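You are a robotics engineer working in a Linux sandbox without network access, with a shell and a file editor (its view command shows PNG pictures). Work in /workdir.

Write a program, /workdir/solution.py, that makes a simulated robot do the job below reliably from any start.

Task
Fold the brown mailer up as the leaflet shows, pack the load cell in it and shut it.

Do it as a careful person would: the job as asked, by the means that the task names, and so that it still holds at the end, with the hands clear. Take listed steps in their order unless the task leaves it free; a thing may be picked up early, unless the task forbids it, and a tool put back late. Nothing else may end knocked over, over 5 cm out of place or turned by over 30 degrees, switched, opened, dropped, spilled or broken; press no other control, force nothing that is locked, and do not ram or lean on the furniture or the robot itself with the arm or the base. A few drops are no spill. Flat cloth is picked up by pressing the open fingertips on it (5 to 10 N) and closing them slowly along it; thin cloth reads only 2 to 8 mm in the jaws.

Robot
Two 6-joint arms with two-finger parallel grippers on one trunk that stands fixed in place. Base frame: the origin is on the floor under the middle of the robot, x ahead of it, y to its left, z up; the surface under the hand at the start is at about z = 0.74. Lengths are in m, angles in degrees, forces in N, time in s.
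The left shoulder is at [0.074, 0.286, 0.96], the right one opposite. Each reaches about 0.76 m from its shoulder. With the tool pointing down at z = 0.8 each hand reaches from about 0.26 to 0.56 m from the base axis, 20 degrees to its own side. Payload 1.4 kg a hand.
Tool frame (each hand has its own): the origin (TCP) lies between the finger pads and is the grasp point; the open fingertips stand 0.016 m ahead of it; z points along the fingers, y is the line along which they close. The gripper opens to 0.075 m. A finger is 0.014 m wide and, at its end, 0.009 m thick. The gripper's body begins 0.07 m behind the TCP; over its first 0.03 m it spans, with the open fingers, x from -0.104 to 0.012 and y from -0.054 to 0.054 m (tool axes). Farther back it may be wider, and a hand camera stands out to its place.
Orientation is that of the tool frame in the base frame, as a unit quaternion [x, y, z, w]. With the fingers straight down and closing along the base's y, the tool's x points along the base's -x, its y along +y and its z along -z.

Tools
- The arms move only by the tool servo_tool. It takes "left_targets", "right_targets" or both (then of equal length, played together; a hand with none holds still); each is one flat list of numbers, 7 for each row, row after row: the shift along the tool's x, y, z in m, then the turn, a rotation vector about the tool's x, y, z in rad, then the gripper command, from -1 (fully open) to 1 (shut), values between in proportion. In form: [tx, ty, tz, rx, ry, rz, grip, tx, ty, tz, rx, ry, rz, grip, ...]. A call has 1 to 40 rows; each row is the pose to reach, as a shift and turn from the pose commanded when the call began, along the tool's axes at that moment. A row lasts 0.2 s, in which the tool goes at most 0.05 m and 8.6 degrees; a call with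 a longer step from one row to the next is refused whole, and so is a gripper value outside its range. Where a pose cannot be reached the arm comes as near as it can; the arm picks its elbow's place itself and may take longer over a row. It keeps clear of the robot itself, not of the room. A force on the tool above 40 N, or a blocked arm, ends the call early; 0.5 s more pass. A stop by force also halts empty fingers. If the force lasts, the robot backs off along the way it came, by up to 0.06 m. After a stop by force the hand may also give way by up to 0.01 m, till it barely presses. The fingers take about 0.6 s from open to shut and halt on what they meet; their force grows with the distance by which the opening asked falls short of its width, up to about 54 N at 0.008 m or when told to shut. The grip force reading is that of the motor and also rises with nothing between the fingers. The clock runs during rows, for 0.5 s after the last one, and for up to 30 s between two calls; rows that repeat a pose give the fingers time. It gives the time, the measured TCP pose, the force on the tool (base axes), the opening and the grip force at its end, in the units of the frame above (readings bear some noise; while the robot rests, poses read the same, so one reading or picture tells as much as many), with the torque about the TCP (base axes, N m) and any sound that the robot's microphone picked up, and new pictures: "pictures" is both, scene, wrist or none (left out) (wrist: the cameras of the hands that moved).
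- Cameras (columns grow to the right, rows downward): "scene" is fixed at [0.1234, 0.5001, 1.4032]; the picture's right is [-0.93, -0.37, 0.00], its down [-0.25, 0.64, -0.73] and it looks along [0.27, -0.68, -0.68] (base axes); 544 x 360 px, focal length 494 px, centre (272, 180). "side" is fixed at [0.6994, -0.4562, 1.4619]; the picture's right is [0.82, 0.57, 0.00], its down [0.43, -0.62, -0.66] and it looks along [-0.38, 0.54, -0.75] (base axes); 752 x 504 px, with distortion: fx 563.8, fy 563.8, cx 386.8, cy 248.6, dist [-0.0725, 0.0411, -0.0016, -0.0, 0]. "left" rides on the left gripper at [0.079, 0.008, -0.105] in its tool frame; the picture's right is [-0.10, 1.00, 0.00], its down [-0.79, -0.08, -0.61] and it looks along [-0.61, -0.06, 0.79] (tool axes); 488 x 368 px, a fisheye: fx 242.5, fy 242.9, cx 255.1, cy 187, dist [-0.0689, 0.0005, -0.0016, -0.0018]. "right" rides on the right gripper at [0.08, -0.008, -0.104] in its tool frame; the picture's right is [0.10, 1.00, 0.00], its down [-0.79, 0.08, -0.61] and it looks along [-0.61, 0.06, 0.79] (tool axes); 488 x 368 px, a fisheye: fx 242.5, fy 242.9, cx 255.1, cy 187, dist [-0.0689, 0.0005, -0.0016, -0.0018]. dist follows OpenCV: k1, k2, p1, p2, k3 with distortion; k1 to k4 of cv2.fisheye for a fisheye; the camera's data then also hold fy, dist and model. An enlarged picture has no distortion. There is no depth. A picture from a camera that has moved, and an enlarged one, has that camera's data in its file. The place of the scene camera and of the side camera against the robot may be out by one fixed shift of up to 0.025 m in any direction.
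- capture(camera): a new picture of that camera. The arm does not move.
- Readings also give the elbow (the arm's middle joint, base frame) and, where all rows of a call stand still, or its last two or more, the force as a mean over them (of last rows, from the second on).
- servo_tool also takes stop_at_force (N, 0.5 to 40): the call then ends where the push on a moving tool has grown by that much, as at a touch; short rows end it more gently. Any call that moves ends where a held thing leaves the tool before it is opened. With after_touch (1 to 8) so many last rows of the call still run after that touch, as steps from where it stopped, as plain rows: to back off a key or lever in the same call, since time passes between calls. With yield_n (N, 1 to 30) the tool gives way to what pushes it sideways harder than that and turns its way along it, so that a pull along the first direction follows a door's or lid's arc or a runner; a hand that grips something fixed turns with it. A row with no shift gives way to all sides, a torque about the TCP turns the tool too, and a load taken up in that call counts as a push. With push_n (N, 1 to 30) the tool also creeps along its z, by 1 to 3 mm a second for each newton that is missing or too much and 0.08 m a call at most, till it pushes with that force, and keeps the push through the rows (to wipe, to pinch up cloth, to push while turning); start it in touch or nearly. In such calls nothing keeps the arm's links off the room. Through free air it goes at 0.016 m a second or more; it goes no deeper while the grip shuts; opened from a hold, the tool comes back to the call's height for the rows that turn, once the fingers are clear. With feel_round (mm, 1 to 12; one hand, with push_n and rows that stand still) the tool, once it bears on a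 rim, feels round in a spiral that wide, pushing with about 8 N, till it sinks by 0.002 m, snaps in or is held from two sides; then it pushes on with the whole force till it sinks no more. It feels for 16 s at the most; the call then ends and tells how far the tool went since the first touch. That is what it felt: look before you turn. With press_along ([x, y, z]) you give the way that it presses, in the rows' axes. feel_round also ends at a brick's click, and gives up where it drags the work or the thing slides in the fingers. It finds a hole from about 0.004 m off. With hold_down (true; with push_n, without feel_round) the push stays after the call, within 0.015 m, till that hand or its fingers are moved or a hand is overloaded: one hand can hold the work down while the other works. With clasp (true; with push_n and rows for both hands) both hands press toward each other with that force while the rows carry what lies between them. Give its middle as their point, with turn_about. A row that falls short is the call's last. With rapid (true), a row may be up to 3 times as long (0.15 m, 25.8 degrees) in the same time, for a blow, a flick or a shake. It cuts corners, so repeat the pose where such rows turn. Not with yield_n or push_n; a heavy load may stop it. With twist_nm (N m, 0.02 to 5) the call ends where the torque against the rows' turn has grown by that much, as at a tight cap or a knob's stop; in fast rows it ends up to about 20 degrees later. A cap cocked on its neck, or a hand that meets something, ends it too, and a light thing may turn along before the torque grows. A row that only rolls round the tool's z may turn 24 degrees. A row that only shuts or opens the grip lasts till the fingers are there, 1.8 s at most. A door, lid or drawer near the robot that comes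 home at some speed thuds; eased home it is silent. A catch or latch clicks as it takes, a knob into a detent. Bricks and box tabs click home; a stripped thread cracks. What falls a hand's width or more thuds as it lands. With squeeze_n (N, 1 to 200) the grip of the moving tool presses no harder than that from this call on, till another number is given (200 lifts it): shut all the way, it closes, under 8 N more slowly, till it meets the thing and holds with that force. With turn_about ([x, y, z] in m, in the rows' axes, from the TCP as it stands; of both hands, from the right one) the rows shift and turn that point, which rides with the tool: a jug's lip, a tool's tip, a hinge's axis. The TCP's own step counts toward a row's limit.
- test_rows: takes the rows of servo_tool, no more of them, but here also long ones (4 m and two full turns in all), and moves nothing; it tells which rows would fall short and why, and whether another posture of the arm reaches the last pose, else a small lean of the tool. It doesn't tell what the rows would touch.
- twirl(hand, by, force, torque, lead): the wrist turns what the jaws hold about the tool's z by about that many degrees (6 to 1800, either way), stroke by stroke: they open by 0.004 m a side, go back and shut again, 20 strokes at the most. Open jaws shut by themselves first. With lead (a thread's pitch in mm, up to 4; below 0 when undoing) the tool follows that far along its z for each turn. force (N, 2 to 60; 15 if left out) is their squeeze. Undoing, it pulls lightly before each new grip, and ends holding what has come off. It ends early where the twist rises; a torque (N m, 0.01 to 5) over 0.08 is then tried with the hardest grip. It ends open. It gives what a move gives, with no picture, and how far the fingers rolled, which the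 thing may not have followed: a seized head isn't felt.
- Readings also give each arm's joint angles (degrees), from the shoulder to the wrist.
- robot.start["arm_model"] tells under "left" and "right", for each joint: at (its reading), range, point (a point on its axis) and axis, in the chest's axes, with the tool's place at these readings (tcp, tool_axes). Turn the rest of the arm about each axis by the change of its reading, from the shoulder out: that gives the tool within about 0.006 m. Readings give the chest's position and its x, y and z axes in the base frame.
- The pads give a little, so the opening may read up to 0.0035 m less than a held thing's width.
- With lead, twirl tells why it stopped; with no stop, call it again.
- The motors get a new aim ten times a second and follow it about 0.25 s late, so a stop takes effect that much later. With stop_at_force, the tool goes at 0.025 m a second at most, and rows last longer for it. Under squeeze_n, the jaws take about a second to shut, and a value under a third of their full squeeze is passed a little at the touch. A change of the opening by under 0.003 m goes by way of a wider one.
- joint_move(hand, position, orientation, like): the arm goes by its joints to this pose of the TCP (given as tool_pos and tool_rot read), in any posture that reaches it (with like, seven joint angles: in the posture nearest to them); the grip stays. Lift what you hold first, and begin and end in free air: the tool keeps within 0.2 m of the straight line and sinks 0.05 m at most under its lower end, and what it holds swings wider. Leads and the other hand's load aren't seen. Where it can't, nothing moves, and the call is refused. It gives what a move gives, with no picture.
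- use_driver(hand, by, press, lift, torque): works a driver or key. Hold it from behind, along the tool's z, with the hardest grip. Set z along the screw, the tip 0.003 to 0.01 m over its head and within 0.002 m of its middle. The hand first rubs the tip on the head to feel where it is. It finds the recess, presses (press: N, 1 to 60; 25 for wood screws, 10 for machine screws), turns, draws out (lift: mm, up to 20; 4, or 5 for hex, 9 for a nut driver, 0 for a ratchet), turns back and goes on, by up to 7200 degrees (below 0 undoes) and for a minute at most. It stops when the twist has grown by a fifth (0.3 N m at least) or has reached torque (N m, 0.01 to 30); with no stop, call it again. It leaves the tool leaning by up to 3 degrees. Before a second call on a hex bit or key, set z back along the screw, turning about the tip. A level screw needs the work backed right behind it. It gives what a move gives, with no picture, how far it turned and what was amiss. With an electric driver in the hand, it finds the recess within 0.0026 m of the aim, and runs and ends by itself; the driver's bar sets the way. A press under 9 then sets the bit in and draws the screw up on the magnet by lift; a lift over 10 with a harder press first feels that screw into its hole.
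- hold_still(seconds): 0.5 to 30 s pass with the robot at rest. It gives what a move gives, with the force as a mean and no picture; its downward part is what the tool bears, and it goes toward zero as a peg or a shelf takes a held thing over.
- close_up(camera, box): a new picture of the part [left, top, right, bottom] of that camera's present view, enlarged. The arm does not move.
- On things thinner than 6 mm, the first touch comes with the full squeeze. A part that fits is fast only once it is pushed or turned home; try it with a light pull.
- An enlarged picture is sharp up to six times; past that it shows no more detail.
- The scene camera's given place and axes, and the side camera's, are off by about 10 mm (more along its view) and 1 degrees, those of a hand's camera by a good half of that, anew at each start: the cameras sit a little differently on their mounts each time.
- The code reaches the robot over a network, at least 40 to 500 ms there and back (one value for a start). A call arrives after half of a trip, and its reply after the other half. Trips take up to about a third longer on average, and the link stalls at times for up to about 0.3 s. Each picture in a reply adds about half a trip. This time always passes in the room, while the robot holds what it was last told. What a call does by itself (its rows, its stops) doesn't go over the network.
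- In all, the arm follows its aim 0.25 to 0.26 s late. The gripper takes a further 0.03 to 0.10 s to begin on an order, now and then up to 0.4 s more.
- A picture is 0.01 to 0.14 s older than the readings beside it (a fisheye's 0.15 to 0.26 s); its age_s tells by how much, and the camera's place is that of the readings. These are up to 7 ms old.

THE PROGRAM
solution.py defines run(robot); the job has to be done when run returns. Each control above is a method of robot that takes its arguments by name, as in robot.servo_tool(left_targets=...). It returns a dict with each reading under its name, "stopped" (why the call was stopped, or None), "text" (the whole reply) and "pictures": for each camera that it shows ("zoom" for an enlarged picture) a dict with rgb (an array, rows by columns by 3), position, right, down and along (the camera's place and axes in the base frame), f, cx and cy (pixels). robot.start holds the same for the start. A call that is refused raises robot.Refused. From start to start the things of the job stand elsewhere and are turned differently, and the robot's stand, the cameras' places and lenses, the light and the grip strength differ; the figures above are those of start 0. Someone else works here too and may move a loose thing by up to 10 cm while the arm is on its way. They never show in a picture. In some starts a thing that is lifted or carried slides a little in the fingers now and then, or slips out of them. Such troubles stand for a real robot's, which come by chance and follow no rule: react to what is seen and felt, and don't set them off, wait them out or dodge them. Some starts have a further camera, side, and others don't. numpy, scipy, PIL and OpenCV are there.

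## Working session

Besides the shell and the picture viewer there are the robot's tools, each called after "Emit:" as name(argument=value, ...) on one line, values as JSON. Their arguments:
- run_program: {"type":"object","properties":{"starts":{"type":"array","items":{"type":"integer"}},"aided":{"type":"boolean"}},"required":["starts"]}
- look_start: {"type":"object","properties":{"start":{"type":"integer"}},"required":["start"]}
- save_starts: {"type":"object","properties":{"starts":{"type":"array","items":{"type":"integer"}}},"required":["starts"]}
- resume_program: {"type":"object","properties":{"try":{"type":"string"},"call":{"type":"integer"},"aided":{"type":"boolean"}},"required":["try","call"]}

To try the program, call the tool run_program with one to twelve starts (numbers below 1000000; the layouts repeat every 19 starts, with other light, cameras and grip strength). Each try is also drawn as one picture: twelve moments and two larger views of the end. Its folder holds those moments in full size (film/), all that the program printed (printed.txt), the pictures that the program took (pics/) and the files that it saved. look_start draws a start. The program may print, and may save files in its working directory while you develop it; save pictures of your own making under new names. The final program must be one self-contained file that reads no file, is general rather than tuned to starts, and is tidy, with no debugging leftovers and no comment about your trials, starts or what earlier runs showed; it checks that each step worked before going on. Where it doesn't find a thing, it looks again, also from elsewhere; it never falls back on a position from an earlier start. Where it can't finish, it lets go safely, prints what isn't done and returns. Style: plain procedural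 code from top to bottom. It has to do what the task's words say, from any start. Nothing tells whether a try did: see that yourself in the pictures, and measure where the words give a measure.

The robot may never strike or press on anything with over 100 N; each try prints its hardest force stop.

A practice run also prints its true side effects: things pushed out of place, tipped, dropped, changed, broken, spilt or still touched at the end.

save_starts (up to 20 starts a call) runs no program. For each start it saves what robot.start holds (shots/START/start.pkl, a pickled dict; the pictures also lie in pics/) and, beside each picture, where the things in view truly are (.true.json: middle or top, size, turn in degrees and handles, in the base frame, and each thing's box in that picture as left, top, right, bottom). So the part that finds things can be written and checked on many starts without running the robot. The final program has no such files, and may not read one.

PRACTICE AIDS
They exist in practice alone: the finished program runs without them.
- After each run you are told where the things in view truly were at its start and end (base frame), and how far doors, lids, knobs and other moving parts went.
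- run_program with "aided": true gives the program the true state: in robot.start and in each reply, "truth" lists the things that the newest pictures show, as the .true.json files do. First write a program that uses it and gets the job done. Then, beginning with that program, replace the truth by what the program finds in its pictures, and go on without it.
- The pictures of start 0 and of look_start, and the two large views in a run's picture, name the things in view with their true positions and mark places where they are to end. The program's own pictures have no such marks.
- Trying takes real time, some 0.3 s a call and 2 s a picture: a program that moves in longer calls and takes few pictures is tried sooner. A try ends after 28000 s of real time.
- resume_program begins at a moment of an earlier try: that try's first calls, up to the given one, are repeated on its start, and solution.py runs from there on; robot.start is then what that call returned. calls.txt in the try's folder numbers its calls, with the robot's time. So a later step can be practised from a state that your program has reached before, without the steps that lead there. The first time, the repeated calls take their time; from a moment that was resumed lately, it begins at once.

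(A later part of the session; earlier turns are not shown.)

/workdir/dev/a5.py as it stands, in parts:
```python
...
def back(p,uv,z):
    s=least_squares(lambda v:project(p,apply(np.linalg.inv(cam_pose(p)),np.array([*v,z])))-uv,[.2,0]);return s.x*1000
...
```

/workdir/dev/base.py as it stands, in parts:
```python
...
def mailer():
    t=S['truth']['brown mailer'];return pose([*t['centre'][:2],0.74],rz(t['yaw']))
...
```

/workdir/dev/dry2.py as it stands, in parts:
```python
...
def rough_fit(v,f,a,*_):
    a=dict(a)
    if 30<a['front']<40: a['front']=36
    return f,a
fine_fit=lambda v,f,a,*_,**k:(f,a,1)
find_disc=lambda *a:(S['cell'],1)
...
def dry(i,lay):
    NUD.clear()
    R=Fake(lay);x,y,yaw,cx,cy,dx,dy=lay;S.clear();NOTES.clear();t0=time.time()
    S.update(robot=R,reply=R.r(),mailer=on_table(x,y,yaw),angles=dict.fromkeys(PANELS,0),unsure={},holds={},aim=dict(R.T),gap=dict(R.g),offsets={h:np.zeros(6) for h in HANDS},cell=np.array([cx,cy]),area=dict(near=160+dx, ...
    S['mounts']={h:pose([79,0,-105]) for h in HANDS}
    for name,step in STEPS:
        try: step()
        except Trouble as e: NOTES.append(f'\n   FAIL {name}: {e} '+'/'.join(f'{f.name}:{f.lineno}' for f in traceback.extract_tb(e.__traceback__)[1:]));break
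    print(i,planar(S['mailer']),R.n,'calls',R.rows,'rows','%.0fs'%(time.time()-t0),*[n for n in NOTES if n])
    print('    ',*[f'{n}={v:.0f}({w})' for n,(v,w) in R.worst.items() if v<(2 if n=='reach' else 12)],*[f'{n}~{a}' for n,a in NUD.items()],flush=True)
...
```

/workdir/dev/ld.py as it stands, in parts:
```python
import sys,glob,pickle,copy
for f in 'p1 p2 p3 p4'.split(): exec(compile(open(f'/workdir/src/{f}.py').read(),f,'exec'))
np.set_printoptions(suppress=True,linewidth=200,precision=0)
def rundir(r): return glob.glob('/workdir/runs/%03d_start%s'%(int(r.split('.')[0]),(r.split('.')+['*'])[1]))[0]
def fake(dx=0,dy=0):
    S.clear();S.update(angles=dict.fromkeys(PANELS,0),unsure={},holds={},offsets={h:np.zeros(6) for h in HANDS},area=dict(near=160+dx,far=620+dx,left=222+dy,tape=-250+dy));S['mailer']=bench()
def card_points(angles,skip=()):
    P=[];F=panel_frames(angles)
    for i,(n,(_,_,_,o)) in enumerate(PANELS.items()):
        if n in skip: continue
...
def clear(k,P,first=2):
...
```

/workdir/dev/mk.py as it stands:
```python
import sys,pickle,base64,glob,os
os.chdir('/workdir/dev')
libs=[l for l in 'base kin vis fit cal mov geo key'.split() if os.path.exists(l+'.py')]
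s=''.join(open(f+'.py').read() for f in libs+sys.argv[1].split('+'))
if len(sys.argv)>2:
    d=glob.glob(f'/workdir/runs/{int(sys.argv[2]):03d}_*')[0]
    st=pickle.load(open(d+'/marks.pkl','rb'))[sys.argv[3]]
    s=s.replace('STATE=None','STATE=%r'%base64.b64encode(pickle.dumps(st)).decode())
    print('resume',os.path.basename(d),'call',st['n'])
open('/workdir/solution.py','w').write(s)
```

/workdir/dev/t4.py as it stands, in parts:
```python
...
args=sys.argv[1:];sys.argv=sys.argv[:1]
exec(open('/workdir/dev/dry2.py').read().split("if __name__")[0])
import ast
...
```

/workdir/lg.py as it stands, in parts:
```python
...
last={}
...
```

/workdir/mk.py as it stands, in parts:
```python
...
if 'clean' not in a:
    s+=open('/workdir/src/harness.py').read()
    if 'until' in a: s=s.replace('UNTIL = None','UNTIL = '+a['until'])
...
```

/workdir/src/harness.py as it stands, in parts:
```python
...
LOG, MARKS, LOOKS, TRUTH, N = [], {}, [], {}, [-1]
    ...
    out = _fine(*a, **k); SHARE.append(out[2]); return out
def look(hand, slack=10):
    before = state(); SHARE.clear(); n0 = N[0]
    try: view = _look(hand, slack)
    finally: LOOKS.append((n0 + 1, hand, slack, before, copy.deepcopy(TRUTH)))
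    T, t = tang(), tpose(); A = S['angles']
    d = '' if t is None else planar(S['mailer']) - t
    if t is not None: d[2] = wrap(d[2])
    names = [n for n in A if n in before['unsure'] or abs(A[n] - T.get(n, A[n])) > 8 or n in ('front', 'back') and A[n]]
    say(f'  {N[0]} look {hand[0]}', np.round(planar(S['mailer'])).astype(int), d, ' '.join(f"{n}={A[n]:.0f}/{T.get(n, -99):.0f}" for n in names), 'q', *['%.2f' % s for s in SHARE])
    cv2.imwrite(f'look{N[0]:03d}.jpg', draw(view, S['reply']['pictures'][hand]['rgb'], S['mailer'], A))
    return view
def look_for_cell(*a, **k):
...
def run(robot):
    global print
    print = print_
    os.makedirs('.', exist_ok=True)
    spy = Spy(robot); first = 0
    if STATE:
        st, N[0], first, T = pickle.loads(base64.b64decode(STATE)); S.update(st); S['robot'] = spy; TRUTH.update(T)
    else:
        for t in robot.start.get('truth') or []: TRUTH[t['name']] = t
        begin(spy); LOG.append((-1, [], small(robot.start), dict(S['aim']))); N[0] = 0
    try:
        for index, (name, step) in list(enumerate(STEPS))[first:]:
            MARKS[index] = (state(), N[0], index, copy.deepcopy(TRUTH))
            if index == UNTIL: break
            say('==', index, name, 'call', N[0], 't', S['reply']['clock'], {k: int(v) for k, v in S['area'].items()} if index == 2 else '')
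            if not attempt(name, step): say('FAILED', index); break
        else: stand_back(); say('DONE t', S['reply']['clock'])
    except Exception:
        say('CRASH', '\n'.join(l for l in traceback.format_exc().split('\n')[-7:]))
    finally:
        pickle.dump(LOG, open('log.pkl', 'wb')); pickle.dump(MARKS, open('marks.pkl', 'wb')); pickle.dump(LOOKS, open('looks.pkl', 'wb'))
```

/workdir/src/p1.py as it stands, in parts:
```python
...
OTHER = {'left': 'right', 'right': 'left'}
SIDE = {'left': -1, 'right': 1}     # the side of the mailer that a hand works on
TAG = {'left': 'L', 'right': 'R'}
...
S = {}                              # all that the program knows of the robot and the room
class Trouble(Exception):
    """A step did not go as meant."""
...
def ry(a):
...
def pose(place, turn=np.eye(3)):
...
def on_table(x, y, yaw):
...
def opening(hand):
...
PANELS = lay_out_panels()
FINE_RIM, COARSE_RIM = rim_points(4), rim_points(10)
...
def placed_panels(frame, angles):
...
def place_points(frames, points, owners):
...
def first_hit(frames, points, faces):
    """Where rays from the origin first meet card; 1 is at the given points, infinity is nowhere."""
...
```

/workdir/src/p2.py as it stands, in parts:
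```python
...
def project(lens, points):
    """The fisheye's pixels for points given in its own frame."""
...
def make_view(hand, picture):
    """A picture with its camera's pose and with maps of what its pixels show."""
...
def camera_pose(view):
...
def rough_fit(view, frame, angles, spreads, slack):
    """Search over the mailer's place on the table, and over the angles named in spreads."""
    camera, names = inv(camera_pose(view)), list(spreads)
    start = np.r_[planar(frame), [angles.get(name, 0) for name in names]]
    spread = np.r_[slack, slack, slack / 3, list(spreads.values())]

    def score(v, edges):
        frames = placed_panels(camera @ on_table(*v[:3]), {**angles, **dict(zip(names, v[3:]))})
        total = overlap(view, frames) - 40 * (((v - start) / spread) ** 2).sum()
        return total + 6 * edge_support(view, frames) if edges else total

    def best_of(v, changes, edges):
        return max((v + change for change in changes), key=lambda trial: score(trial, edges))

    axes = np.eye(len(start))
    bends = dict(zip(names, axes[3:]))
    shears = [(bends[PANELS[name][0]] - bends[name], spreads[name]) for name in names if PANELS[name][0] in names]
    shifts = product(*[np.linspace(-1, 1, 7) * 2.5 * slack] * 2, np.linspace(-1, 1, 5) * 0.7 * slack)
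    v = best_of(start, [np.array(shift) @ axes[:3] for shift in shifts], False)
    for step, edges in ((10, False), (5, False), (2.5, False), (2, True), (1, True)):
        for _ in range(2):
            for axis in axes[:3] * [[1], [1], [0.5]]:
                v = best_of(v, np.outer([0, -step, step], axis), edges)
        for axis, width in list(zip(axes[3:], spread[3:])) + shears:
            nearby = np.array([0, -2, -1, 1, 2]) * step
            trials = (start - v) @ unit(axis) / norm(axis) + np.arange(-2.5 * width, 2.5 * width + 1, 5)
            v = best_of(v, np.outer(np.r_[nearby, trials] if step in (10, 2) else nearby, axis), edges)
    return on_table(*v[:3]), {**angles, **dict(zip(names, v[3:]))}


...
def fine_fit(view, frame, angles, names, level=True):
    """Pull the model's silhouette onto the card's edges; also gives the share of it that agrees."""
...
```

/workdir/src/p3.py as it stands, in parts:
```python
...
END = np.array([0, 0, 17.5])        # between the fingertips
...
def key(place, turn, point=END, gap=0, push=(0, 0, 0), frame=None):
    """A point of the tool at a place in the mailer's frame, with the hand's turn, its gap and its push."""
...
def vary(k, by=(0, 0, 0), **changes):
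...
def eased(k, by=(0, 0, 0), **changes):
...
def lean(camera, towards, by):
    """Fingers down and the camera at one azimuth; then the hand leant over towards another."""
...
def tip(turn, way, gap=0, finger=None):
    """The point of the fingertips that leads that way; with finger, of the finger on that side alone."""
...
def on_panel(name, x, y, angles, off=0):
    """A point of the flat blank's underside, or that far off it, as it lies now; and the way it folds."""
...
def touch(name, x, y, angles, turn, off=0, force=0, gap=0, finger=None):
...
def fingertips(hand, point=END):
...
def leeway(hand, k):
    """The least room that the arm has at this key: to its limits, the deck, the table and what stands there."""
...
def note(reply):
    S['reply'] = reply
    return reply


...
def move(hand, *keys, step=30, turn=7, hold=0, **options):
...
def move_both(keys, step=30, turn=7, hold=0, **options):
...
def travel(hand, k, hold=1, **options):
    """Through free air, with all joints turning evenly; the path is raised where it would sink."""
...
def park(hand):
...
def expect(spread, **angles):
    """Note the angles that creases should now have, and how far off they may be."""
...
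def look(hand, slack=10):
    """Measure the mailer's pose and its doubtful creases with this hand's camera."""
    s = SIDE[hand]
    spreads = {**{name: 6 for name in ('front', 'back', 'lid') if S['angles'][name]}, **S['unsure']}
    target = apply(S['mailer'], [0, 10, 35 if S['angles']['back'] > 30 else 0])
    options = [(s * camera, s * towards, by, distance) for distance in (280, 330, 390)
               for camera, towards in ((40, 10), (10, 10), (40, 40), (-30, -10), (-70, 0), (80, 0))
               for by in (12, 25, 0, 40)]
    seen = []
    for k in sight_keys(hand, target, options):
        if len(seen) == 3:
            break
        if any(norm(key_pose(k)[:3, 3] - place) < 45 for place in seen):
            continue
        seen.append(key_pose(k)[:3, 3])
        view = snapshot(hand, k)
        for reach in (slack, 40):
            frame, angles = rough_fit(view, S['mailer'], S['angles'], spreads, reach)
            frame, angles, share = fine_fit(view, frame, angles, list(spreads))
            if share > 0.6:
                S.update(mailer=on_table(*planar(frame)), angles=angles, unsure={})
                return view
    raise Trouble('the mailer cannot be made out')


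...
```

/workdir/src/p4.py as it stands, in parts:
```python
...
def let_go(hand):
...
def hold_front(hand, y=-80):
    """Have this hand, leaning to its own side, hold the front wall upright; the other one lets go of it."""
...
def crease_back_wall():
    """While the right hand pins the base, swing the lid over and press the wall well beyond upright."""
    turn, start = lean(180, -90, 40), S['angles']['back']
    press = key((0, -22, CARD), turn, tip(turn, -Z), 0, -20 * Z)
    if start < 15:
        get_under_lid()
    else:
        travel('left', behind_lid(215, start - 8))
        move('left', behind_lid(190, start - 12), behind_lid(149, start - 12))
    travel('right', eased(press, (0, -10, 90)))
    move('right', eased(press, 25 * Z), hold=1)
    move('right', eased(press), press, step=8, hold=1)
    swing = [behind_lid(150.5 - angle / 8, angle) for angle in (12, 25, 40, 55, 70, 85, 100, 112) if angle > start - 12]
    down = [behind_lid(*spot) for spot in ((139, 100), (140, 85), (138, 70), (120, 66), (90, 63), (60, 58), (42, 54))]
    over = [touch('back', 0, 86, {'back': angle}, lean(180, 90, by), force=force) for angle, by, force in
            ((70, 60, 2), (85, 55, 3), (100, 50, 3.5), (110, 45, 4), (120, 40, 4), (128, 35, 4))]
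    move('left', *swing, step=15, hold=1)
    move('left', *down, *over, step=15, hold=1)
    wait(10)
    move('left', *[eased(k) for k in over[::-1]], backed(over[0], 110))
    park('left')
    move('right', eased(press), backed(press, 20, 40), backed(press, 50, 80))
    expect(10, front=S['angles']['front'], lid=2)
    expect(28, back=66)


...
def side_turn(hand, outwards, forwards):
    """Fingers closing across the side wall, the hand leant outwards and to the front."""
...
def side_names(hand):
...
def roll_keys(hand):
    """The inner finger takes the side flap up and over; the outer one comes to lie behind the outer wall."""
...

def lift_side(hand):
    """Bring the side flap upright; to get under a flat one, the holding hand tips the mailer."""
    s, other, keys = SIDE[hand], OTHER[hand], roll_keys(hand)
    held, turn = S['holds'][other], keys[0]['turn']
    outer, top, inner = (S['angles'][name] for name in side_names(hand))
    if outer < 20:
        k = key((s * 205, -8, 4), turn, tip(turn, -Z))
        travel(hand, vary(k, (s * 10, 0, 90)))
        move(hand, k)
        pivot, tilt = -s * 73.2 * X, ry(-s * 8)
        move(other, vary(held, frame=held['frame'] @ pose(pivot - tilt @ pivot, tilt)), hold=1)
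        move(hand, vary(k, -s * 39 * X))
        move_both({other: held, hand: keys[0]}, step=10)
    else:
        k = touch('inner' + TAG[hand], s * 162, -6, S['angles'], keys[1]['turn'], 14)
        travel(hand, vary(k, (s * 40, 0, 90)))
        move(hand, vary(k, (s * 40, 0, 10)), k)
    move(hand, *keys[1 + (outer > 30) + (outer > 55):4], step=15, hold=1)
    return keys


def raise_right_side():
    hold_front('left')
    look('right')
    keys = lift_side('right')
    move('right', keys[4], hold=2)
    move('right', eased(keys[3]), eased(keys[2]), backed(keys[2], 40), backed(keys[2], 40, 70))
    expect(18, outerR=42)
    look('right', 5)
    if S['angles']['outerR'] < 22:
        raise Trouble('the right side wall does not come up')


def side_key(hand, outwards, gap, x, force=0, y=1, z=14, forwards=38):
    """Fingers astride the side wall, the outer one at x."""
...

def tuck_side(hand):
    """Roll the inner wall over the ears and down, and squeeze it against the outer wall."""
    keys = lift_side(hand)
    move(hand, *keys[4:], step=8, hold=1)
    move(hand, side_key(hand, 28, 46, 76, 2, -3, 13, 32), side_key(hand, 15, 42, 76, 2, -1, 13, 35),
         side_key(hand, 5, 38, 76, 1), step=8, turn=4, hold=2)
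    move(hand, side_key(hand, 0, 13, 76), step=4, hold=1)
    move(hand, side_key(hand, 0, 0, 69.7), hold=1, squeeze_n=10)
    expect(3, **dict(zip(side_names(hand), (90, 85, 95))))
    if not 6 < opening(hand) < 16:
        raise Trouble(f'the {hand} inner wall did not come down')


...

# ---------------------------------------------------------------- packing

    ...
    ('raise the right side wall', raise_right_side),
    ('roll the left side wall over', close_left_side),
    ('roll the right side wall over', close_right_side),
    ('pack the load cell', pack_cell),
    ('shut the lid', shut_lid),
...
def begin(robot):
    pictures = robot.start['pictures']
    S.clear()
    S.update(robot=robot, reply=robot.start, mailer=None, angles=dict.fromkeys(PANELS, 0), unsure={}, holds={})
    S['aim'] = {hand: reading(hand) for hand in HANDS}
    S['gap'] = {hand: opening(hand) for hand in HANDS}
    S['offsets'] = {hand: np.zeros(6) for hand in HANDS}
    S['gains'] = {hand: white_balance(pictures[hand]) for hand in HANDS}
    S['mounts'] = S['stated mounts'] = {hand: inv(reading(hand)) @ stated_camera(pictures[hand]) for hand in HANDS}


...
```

```bash
cd /workdir && cat > /tmp/s.py <<'E'
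exec(open('/workdir/dev/ld.py').read())
fake()
base=dict(front=90,outerL=90,topL=82,innerL=98,outerR=45,frontearL=90,backearL=90,frontearR=85,backearR=85)
A=(68,76,90)
Ps={a:card_points({**base,'back':a}) for a in A}
for x,y in ((-54,82),(-62,86),(-64,90)):
  out=[]
  for cam,tow,by in product(range(-180,180,20),range(120,201,10),(45,55,62,70,78)):
    turn=lean(cam,tow,by);cl=99;rm=[]
    for dy in (0,100,200):
        fake(0,dy);r=99
        for a in A:
            k=touch('back',x,y,{**base,'back':a},turn,force=0 if a<70 else 4)
            if dy==0: cl=min(cl,clear(k,Ps[a],2))
            r=min(r,leeway('left',k))
        rm.append(r)
        if cl<-12 or r<-30: break
    else: out.append((min(cl,2)*3+min(min(rm),20),cam,tow,by,round(cl),np.round(rm)))
  print(x,y)
  for o in sorted(out,key=lambda o:-o[0])[:12]: print(o[1:])
E
python3 /tmp/s.py
```

```text
-54 82
(-100, 180, 62, -4, array([25., 25., 16.]))
(-100, 190, 62, -6, array([27., 27., 27.]))
(-120, 180, 62, -6, array([30., 30., 21.]))
(-80, 200, 62, -6, array([25., 25., 25.]))
(-100, 200, 62, -7, array([30., 30., 30.]))
(-80, 190, 62, -7, array([25., 25., 25.]))
(-100, 180, 55, -7, array([38., 38., 38.]))
(-100, 190, 70, -5, array([13., 13., 13.]))
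(-80, 180, 55, -7, array([24., 24., 24.]))
(-100, 190, 55, -7, array([39., 39., 39.]))
(-60, 190, 55, -7, array([19., 19., 19.]))
(-80, 190, 70, -5, array([11., 11., 11.]))
-62 86
(-100, 190, 70, 0, array([17., 17., 17.]))
(-100, 190, 62, -2, array([31., 31., 31.]))
(-100, 200, 70, -1, array([15., 15., 15.]))
(-80, 200, 70, -1, array([15., 15., 15.]))
(-80, 200, 62, -4, array([29., 29., 29.]))
(-80, 190, 70, -3, array([15., 15., 15.]))
(-100, 190, 78, 0, array([4., 4., 4.]))
(-100, 200, 62, -5, array([34., 34., 34.]))
(-100, 180, 62, -1, array([29., 29.,  7.]))
(-100, 180, 55, -5, array([41., 41., 32.]))
(-80, 190, 62, -6, array([29., 29., 29.]))
(-80, 180, 55, -6, array([27., 27., 27.]))
-64 90
(-100, 190, 70, 2, array([20., 20., 20.]))
(-80, 200, 70, -1, array([19., 19., 19.]))
(-100, 200, 70, -1, array([19., 19., 19.]))
(-100, 190, 62, -2, array([34., 34., 34.]))
(-80, 200, 78, 1, array([5., 5., 5.]))
(-80, 190, 70, -4, array([19., 19., 19.]))
(-100, 180, 55, -5, array([42., 42., 29.]))
(-100, 190, 78, 2, array([ 7.,  7., -1.]))
(-100, 200, 78, 1, array([0., 0., 0.]))
(-100, 200, 62, -5, array([38., 38., 38.]))
(-80, 190, 62, -5, array([33., 33., 33.]))
(-80, 200, 62, -6, array([33., 33., 33.]))
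```

```bash
cd /workdir && grep -h "heard" runs/06*/out.txt | cut -c1-200 | sort | uniq -c | sort -rn | head; python3 lg.py 67.12 177 187; echo; python3 lg.py 67.10 180 192;  grep -n "== 9" -A12 runs/067_start7/out.txt | cut -c1-200
```

```text
      1   ! 328 ['set_aim'] heard click
177 snapshot l [-63. -49. 151.] g75.0 F[ 0. -0.  0.] r [ 32. -45.  38.] g2.4 F[-1.  0. -4.]
178 lift_side l [-211.   -5.  100.] g0.1 F[ 0.  0. -0.]
179 lift_side l [-203.   -3.    9.] g0.1 F[1. 0. 0.]
180 lift_side r [ 39. -44.  43.] g2.4 F[-2.  0. -4.]
181 lift_side l [-189.   -4.    5.] g0.1 F[11.  3. -4.]
182 lift_side l [-165.   -9.   18.] g0.1 F[ 1. -0.  1.] r [ 32. -45.  38.] g2.4 F[-1.  0. -4.]
183 lift_side l [-92.  -6.  84.] g0.1 F[-0. -0.  1.]
184 tuck_side l [-64.   1.  21.] g49.8 F[ 1.  2. -5.]
185 tuck_side l [-59.  -3.  12.] g38.1 F[ 0. -1.  0.]
186 tuck_side l [-70.   0.  14.] g13.7 F[ 0.  0. -0.]
187 tuck_side l [-71.   1.  13.] g2.5 F[ 0. -0.  0.]

180 snapshot l [-66. -54. 155.] g74.8 F[-0. -0.  0.] r [ 32. -44.  39.] g2.2 F[-1.  0. -4.]
181 lift_side l [-211.   -4.  101.] g0.0 F[ 0.  0. -0.] r [ 31. -45.  39.] g2.2 F[-1.  0. -4.]
182 lift_side l [-202.   -4.   12.] g0.0 F[ 1.  0. -1.]
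183 lift_side r [ 36. -44.  43.] g2.2 F[-0. -0. -3.]
184 lift_side l [-163.   -5.    8.] g0.0 F[0. 0. 1.]
185 lift_side l [-162.   -9.   19.] g0.0 F[-0. -0.  1.] r [ 31. -45.  38.] g2.2 F[-1.  0. -4.]
186 lift_side l [-94.  -7.  81.] g0.0 F[0. 0. 1.]
187 tuck_side l [-62.   3.  23.] g49.4 F[ 0.  1. -4.]
188 tuck_side l [-56.  -3.  14.] g37.9 F[-0.  1. -2.]
189 tuck_side l [-68.  -1.  15.] g13.6 F[-0.  2. -3.]
190 tuck_side l [-67.  -2.  14.] g13.6 F[-0.  2. -2.]
191 let_go r [ 31. -44.  39.] g2.2 F[-1.  0. -1.]
192 let_go l [-68.   1.  15.] g8.7 F[-0.  1. -1.] r [ 31. -44.  39.] g22.1 F[-1.  0. -1.]
65:== 9 roll the left side wall over call 307 t 870.4 
66-  308 look r [434 179 -90] [ 5.4 12.4  1.1] front=89/89 back=61/64 outerR=45/90 q 0.91
67-  317 look l [435 178 -90] [ 4.6 10.7  0.8] front=90/89 back=65/64 q 0.88
68-  ! 326 ['tuck_side'] stopped stopped in row 5 (left hand): the held thing left the tool; the commanded pose is now the measured one
69-  ! 328 ['set_aim'] heard click
70-  334 look r [436 177 -90] [4.1 8.6 1.4] front=86/85 back=66/64 outerL=88/90 topL=86/82 innerL=98/99 q 0.82
71-  341 look r [436 178 -91] [ 4.3 11.9  1.3] front=80/80 back=74/74 lid=11/12 q 0.79
72-  ! 346 ['pull_back_wall'] stopped stopped in row 7 (left hand): the held thing left the tool; the commanded pose is now the measured one
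73-  351 look r [420 172 -94] [ 9.8  6.4 -0.5] front=76/80 back=84/74 lid=0/12 q 0.65
74-  352 look r [417 173 -93] [7.3 7.1 0.1] front=78/80 back=83/74 lid=1/12 q 0.68
75-  ! 363 ['seat_tab'] stopped stopped in row 7 (left hand): the held thing left the tool; the commanded pose is now the measured one
76-  371 look l [419 177 -92] [ 5.9 11.2  1.4] front=87/88 back=78/73 outerL=89/89 topL=-11/81 innerL=92/98 q 0.85
77->> 371 Trying to roll the left side wall over: the left inner wall did not lock.
```

```bash
cd /workdir && python3 - <<'E'
import re
p=open('src/p2.py').read()
p=p.replace('''    """Search over the mailer's place on the table, and over the angles named in spreads."""''','''    """Search over the mailer's place on the table and the angles named in spreads; gives the best score, too."""''')
p=p.replace("    return on_table(*v[:3]), {**angles, **dict(zip(names, v[3:]))}","    return score(v, True), on_table(*v[:3]), {**angles, **dict(zip(names, v[3:]))}")
open('src/p2.py','w').write(p)
p=open('src/p3.py').read()
p=p.replace('''def look(hand, slack=10):
    """Measure''','''def suspect(*states):
    """Note other states, as crease angles, in which the mailer may be found."""
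    S['maybe'] = states


def look(hand, slack=10):
    """Measure''')
p=p.replace('''            frame, angles = rough_fit(view, S['mailer'], S['angles'], spreads, reach)
''','''            fits = [rough_fit(view, S['mailer'], {**S['angles'], **state}, spreads, reach)
                    for state in ({}, *S['maybe'])]
            _, frame, angles = max(fits, key=lambda fit: fit[0])
''')
p=p.replace("angles=angles, unsure={})","angles=angles, unsure={}, maybe=())")
p=p.replace('''    S['reply'] = reply
    return reply''','''    S['reply'] = reply
    S['clicked'] |= 'click' in str(reply.get('heard'))
    return reply''')
open('src/p3.py','w').write(p)
p=open('src/p4.py').read()
p=p.replace('''    S.update(robot=robot, reply=robot.start, mailer=None, angles=dict.fromkeys(PANELS, 0), unsure={}, holds={})''','''    S.update(robot=robot, reply=robot.start, clicked=False, holds={})
    S.update(mailer=None, angles=dict.fromkeys(PANELS, 0), unsure={}, maybe=())''')
open('src/p4.py','w').write(p)
p=open('src/harness.py').read()
p=p.replace("S.update(st); S['robot'] = spy","S.update({'clicked': False, 'maybe': (), **st}); S['robot'] = spy")
open('src/harness.py','w').write(p)
E
cat >> dev/ld.py <<'E'
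def load_view(run,n):
    d=rundir(run);LOG=pickle.load(open(d+'/log.pkl','rb'));LK=pickle.load(open(d+'/looks.pkl','rb'))
    l=[x for x in LK if x[0]<=n][-1];S.clear();S.update({'maybe':(),**copy.deepcopy(l[3])})
    r=[e for e in LOG if e[0]==n][0][2];S['reply']=r;pic=dict(r['pictures'][l[1]]);pic['rgb']=cv2.imdecode(np.frombuffer(pic['rgb'],np.uint8),1)
    return make_view(l[1],pic),pic['rgb'],l
def draw(view, rgb, frame, angles):
    im = (255 * (rgb[..., ::-1] / 255.) ** .75).astype(np.uint8).copy()
    F = placed_panels(inv(camera_pose(view)) @ frame, angles); P = place_points(F, FINE_RIM[0], FINE_RIM[2])
    for u in project(view['lens'], P[first_hit(F, P, [0]) > .97]) * 16: cv2.circle(im, tuple(np.int32(u).tolist()), 10, (0, 0, 255), -1, cv2.LINE_AA, 4)
    return im
E
cat > /tmp/s.py <<'E'
exec(open('/workdir/dev/ld.py').read())
import time
names=side_names('left');ims=[]
for run,n in (('67.10',222),('67.10',244),('67.10',238),('67.7',371),('67.7',387),('67.7',432),('67.7',381),('67.12',202),('67.12',196)):
    view,rgb,l=load_view(run,n);sp={'front':6,'back':10,**S['unsure'],**dict.fromkeys(names,4)};out=[];t=time.time();F=[]
    for st in ((90,82,98),(50,52,65),(70,60,80),(16,54,65),(45,3,2),(0,0,0)):
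        sc,f,a=rough_fit(view,S['mailer'],{**S['angles'],**dict(zip(names,st))},sp,10);f,a,q=fine_fit(view,f,a,list(sp));F.append((sc,f,a))
        out.append('%d(%s q%.2f)'%(sc,'/'.join('%d'%a[k] for k in names),q))
    print(run,n,l[1],*out,'%.0fs'%(time.time()-t));ims.append(draw(view,rgb,*max(F,key=lambda x:x[0])[1:]))
cv2.imwrite('/workdir/pics/a.png',np.vstack([np.hstack(ims[i:i+3]) for i in (0,3,6)]))
E
python3 /tmp/s.py
```

```text
67.10 222 left 20322(82/82/97 q0.81) 22767(48/51/66 q0.88) 21086(73/58/78 q0.83) 19788(39/50/63 q0.70) 21695(48/-2/2 q0.79) 15159(-6/-1/-1 q0.68) 10s
67.10 244 left 24690(88/83/98 q0.63) 27169(34/53/70 q0.62) 24656(53/60/81 q0.59) 28708(15/61/61 q0.89) 26202(48/7/3 q0.65) 26676(7/-2/0 q0.74) 10s
67.10 238 right 30955(85/85/100 q0.65) 30867(49/51/63 q0.78) 30498(62/58/79 q0.76) 31124(17/53/64 q0.83) 30053(40/2/1 q0.62) 31088(-1/-1/0 q0.78) 10s
67.7 371 left 25040(90/82/98 q0.79) 23813(64/57/65 q0.67) 24464(80/61/79 q0.77) 20722(25/53/68 q0.50) 25124(67/5/4 q0.71) 18635(-7/-3/-1 q0.64) 9s
67.7 387 left 25679(89/83/98 q0.85) 23922(67/51/64 q0.82) 25093(71/61/83 q0.80) 20251(22/53/64 q0.55) 25579(67/5/4 q0.79) 19209(-5/-2/-2 q0.71) 9s
67.7 432 left 25492(90/82/98 q0.81) 24148(60/57/65 q0.57) 24898(71/64/83 q0.76) 21105(22/56/66 q0.51) 25469(67/5/5 q0.73) 19203(-5/-1/-1 q0.65) 9s
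67.7 381 right 32239(87/85/100 q0.82) 30410(52/54/65 q0.62) 31004(83/58/79 q0.82) 30424(16/57/65 q0.55) 29148(46/1/2 q0.63) 30382(-5/-5/-4 q0.60) 8s
67.12 202 left 26697(91/86/102 q0.71) 25721(40/55/68 q0.71) 26854(68/64/84 q0.65) 28657(5/52/62 q0.74) 28316(37/2/1 q0.76) 30230(0/0/0 q0.93) 10s
67.12 196 right 33273(84/84/101 q0.66) 33030(46/49/65 q0.65) 32545(68/60/78 q0.64) 33346(8/47/58 q0.85) 32290(41/2/1 q0.66) 33749(1/0/-1 q0.93) 10s
```

View /workdir/pics/a.png

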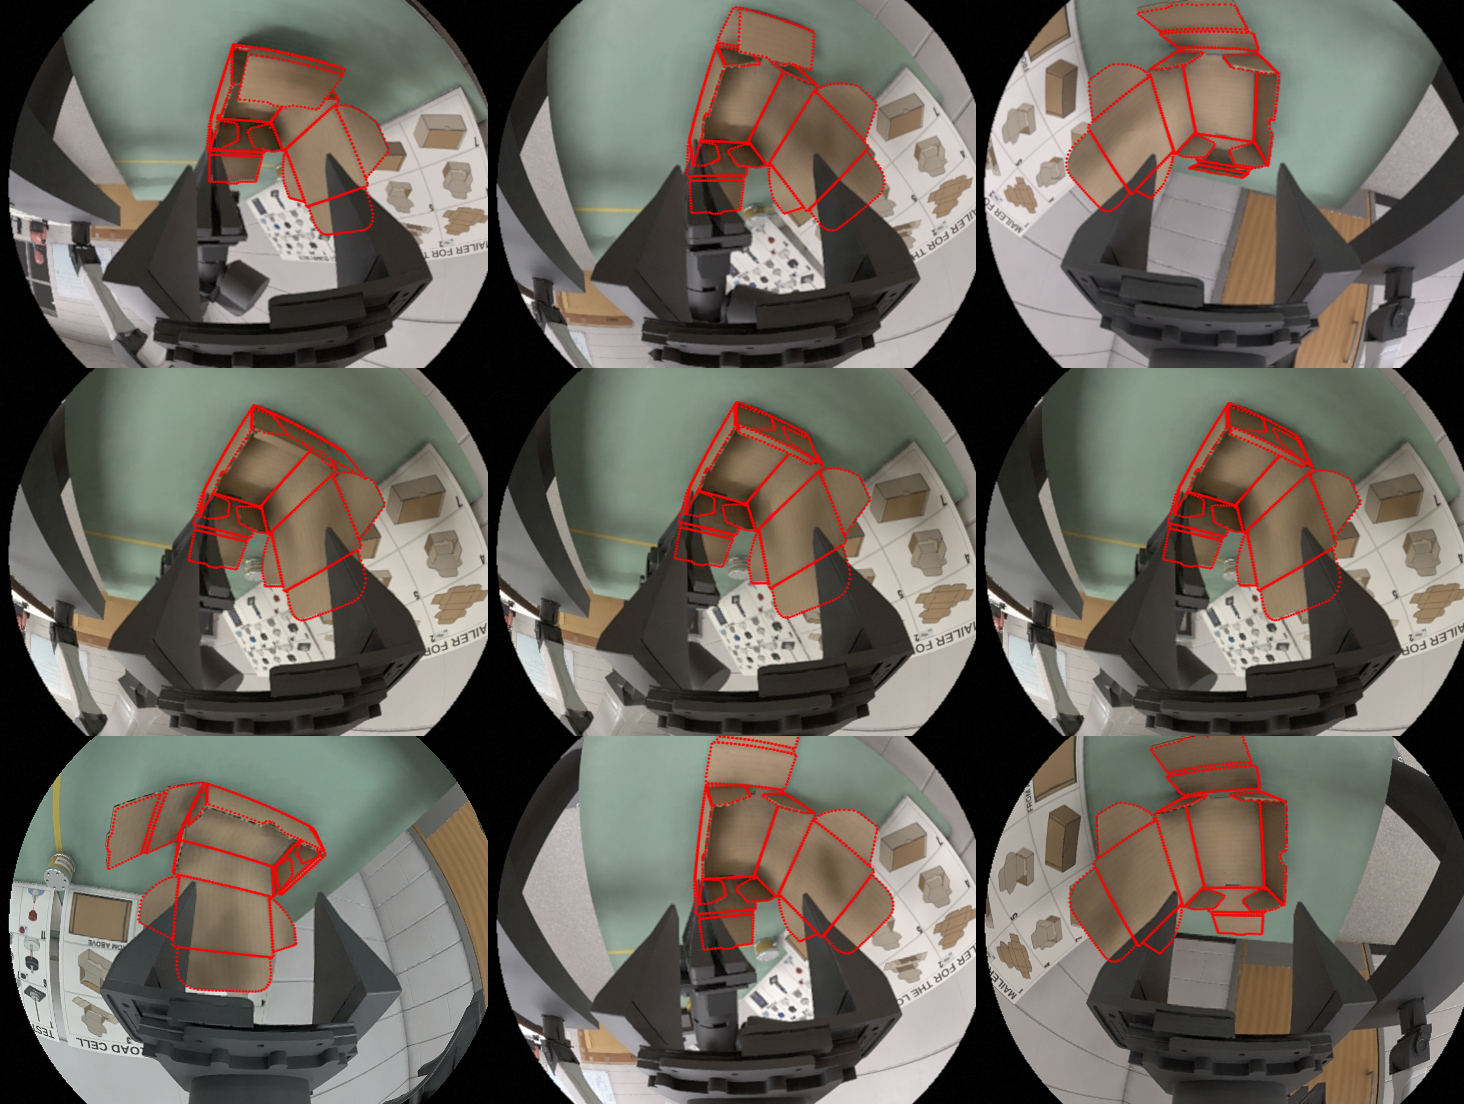

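```bash
cd /workdir && python3 - <<'E'
p=open('src/p4.py').read()
a=p.index('def lift_side(hand):');b=p.index('def raise_right_side():')
p=p[:a]+'''def side_state(hand, *bends):
    return dict(zip(side_names(hand), bends))


def lift_side(hand):
    """Bring the side flap upright; to get under a flat one, the holding hand tips the mailer."""
    s, other, keys = SIDE[hand], OTHER[hand], roll_keys(hand)
    held, turn, outer = S['holds'][other], keys[0]['turn'], S['angles']['outer' + TAG[hand]]
    if outer < 20:
        k = key((s * 207, -8, 7), turn, tip(turn, -Z))
        travel(hand, vary(k, (s * 10, 0, 90)))
        move(hand, k)
        pivot, tilt = -s * 73.2 * X, ry(-s * 12)
        move(other, eased(held), eased(held, frame=held['frame'] @ pose(pivot - tilt @ pivot + 4 * Z, tilt)), hold=2)
        move(hand, vary(k, (-s * 44, 0, 2)), hold=1)
        move_both({other: held, hand: keys[0]}, step=10, turn=4)
    else:
        k = touch('inner' + TAG[hand], s * 162, -6, S['angles'], keys[1]['turn'], 14)
        travel(hand, vary(k, (s * 40, 0, 90)))
        move(hand, vary(k, (s * 40, 0, 10)), k)
    move(hand, *keys[1 + (outer > 30) + (outer > 55):4], step=15, hold=1)
    return keys


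'''+p[b:]
a=p.index('def tuck_side(hand):');b=p.index('# ---------------------------------------------------------------- packing')
p=p[:a]+'''def gather_side(hand):
    """With the outer finger, bring up a side wall that has been rolled over before and has sprung back."""
    s, name, turn = SIDE[hand], 'outer' + TAG[hand], side_turn(hand, 40, 30)

    def at(angle, off=0):
        place, _ = on_panel(name, s * np.interp(angle, [30, 90], [112, 92]), -6, {name: angle}, off)
        return key(place, turn, (0, s * np.sign(turn[0, 1]) * 36, END[2]), 72)

    now = max(S['angles'][name], 30)
    travel(hand, vary(at(now, 8), (s * 45, 0, 90)))
    move(hand, vary(at(now, 8), (s * 35, 0, 5)), at(now, 8), hold=1)
    move(hand, *[at(angle) for angle in np.linspace(now, 90, 4)], step=8, hold=1)


def tuck_side(hand):
    """Roll the inner wall over the ears and down, and squeeze it against the outer wall."""
    S['clicked'] = False
    if S['angles']['inner' + TAG[hand]] > 30:
        gather_side(hand)
        keys = roll_keys(hand)[7:]
    else:
        keys = lift_side(hand)[4:]
    expect(6, **side_state(hand, 50, 52, 65))
    suspect(side_state(hand, 0, 0, 0), side_state(hand, 45, 3, 2), side_state(hand, 90, 82, 98))
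    move(hand, *keys, step=8, hold=1)
    move(hand, side_key(hand, 28, 46, 76, 2, -3, 13, 32), side_key(hand, 15, 42, 76, 2, -1, 13, 35),
         side_key(hand, 5, 38, 76, 1), step=8, turn=4, hold=2)
    move(hand, side_key(hand, 0, 13, 76), step=4, hold=1)
    move(hand, side_key(hand, 0, 0, 69.7), hold=1, squeeze_n=10)
    if not 6 < opening(hand) < 16:
        raise Trouble(f'the {hand} inner wall did not come down')


def seat_tab(hand):
    """Rock the squeezed wall inwards till its tab clicks into the base, then take the fingers off it."""
    s = SIDE[hand]
    place = fingertips(hand) * [0, 1, 1] + s * 69.7 * X

    def rocked(by, force):
        return key(place, side_turn(hand, -by, 38), END, 0, -force * Z)

    move(hand, rocked(0, 5), step=10, hold=1, squeeze_n=12)
    for by in (7, 10, 13, 16):
        if not S['clicked']:
            move(hand, rocked(by, 5), turn=2, hold=2)
    move(hand, rocked(0, 3), rocked(0, 0), turn=3, hold=2)
    k = side_key(hand, 0, 26, 82.7) if S['clicked'] else side_key(hand, 20, 60, 95)
    move(hand, k, step=8, hold=1, squeeze_n=200)
    move(hand, vary(k, (0, -10, 50)), step=15)
    move(hand, vary(k, (s * 40, -30, 110)))
    expect(4, **side_state(hand, 90, 82, 98))
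    suspect(side_state(hand, 50, 52, 65))


def side_is_locked(hand):
    return S['angles']['outer' + TAG[hand]] > 75 and S['angles']['inner' + TAG[hand]] > 85


def close_side(hand):
    hold_front(OTHER[hand], -80 if hand == 'left' else -83)
    look(hand)
    for _ in range(3):
        if not side_is_locked(hand):
            tuck_side(hand)
            seat_tab(hand)
            look(hand, 5)
    if not side_is_locked(hand):
        raise Trouble(f'the {hand} inner wall did not lock')


def push_back_wall():
    """Push the back wall upright, so that its left ear slides home in the side wall and stays there."""
    hold_front('right')
    held, turn = S['holds']['right'], lean(-100, 184, 67)

    def at(angle, off=0, force=0):
        return touch('back', -59, 85, {'back': angle}, turn, off, force)

    look('left', 5)
    for force in (5, 8, 11):
        if S['angles']['back'] > 80:
            return
        k = at(S['angles']['back'], 8)
        travel('left', vary(k, (-75, 0, 50)))
        move('left', vary(k, (-45, 0, 8)), k, step=15, hold=1)
        move('left', at(75, force=1), step=6)
        move_both({'left': at(90, force=force), 'right': vary(held, push=np.array([0, 0.6 * force, -3]))},
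                  step=4, turn=2, hold=3)
        k = at(80, 8)
        move_both({'left': k, 'right': held}, step=8, turn=4)
        move('left', vary(k, (-45, 0, 8)), vary(k, (-75, 0, 50)))
        expect(8, back=80)
        look('left', 5)
    if S['angles']['back'] <= 80:
        raise Trouble('the back wall does not stay upright')


'''+p[b:]
p=p.replace("""    ('roll the left side wall over', close_left_side),
    ('roll the right side wall over', close_right_side),
""","""    ('roll the left side wall over', lambda: close_side('left')),
    ('push the back wall upright', push_back_wall),
    ('roll the right side wall over', lambda: close_side('right')),
""")
p=p.replace('''    park('left')
    look_for_cell('right')
    look('right')
    route''','''    let_go('left')
    park('left')
    look_for_cell('right')
    look('right')
    route''')
open('src/p4.py','w').write(p)
p=open('dev/dry2.py').read()
p=p.replace("    return f,a\n","    return 0,f,a\n").replace("unsure={},holds={},aim","unsure={},maybe=(),clicked=False,holds={},aim")
p=p.replace("    if 30<a['front']<40: a['front']=36\n","    if 30<a['front']<40: a['front']=36\n    if a['back']==80: a['back']=83\n")
open('dev/dry2.py','w').write(p)
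E
python3 dev/dry2.py 10 17 0; python3 mk.py from=67.10:9 trace=push_back_wall,seat_tab cam=scene
```

```text
10 [415. 110. -89.] 289 calls 2138 rows 30s cell wedgel lev lev gripl0/64 gripr0/62 gripl0/94 cell
     hands=-7(r:hold_front/grip_wall/travel:[214]) card=-1(l:look/snapshot/travel:[562])
17 [415. 210. -89.] 291 calls 2167 rows 33s wedgel lev lev gripl0/96 gripr-25/66 gripr0/64 gripl0/86 cell
     deck=12(r:raise_back_wall/carry_to:[272]) neck=10(r:raise_back_wall/crease_back_wall/get_under_lid:[317]) hands=-28(r:pack_cell/carry_cell:[64]) card=3(l:look/snapshot/travel:[562]) l:fold_ear:384~6 l:lift_side:438~8 l:push_back_wall:553~10 l:push_back_wall:554~4 l:push_back_wall:560~10 l:fold_wings:673~8 l:fold_wings:682~10 l:fold_wing:622~10 l:fold_wing:623~4 l:leave_wing:642~6 l:fold_flap:698~4
0 [415.  40. -89.] 298 calls 2252 rows 41s cell slide wedger lev lev gripl0/71 gripr0/61 gripl-25/83 cell
     deck=-1(l:raise_back_wall/carry_to/grip_wall:[215]) hands=-0(r:hold_front/grip_wall/travel:[214]) card=-1(r:pack_cell/carry_cell:[58])
resume 067_start10 call 170
```

Emit:
resume_program(try="067_start10", call=170, aided=true)

```text
start 10: the program ran to its end; ended at 769 s after 190 calls; force stops 0; side effects: none; picture: runs/068_start10/film.png
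truly, at the start (base frame, m): brown mailer middle [0.4, 0.043, 0.741], turned -73.0 degrees; load cell middle [0.547, -0.141, 0.758], turned 27.0 degrees; brown mailer inside top [0.404, 0.044, 0.743], turned -73.0 degrees; brown mailer left front ear middle [0.31, 0.108, 0.741], turned to -0.0 degrees (shut 90.0, open 0.0); red cable nut middle [0.435, -0.377, 0.897], turned -90.0 degrees; brown mailer left outer wall middle [0.371, 0.137, 0.741], turned to -0.0 degrees (shut 90.0, open 0.0); cable bushing middle [0.435, -0.377, 0.881], turned -90.0 degrees; brown mailer left wall top middle [0.363, 0.163, 0.741], turned to -0.0 degrees (shut 90.0, open 0.0); brown mailer front wall middle [0.335, 0.023, 0.741], turned to 0.0 degrees (shut 90.0, open 0.0); blue head plate middle [0.435, -0.377, 0.869], turned -90.0 degrees; brown mailer left inner wall middle [0.355, 0.189, 0.741], turned to -0.0 degrees (shut 90.0, open 0.0); rubber middle [0.435, -0.377, 0.855], turned -90.0 degrees; neck disc middle [0.435, -0.377, 0.842], turned -90.0 degrees; brown mailer left back ear middle [0.438, 0.148, 0.741], turned to 0.0 degrees (shut 90.0, open 0.0); rubber middle [0.435, -0.377, 0.83], turned -90.0 degrees; brown mailer back wall middle [0.466, 0.064, 0.741], turned to -0.0 degrees (shut 90.0, open 0.0)
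truly, at the end (base frame, m): brown mailer middle [0.391, 0.128, 0.741], turned -84.0 degrees; load cell middle [0.594, -0.133, 0.758], turned 27.0 degrees; brown mailer inside top [0.395, 0.128, 0.743], turned -84.0 degrees; red cable nut middle [0.435, -0.377, 0.897], turned -90.0 degrees; cable bushing middle [0.435, -0.377, 0.881], turned -90.0 degrees; blue head plate middle [0.435, -0.377, 0.869], turned -90.0 degrees; rubber middle [0.435, -0.377, 0.855], turned -90.0 degrees; neck disc middle [0.435, -0.377, 0.842], turned -90.0 degrees; rubber middle [0.435, -0.377, 0.83], turned -90.0 degrees; neck disc middle [0.435, -0.377, 0.817], turned -90.0 degrees; brown mailer left wall top middle [0.383, 0.197, 0.791], turned to 80.0 degrees (shut 90.0, open 0.0); rubber middle [0.435, -0.377, 0.805], turned -90.0 degrees; brown mailer left lid wing middle [0.45, 0.213, 0.83], turned to 2.3 degrees (shut 90.0, open 0.0); neck disc middle [0.435, -0.377, 0.792], turned -90.0 degrees; brown mailer left front ear middle [0.358, 0.195, 0.764], turned to 89.3 degrees (shut 90.0, open 0.0); brown mailer left outer wall middle [0.383, 0.201, 0.766], turned to 89.4 degrees (shut 90.0, open 0.0)
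truly, parts that move: brown mailer left front ear turns from 90 (shut) to 0 (open) degrees: -0 at the start, -0 to 145 on the way, 89.3 at the end; brown mailer left outer wall turns from 90 (shut) to 0 (open) degrees: -0 at the start, -0 to 90.5 on the way, 89.4 at the end; brown mailer left wall top turns from 90 (shut) to 0 (open) degrees: -0 at the start, -0 to 97.5 on the way, 80 at the end; brown mailer front wall turns from 90 (shut) to 0 (open) degrees: 0 at the start, 0 to 121.4 on the way, 91.2 at the end; brown mailer left inner wall turns from 90 (shut) to 0 (open) degrees: -0 at the start, -0 to 111.1 on the way, 99 at the end; brown mailer left back ear turns from 90 (shut) to 0 (open) degrees: 0 at the start, 0 to 149.9 on the way, 89.5 at the end; brown mailer back wall turns from 90 (shut) to 0 (open) degrees: -0 at the start, -0 to 124.5 on the way, 74.2 at the end; brown mailer left lid wing turns from 90 (shut) to 0 (open) degrees: 0 at the start, -1 to 2.6 on the way, 2.3 at the end
```

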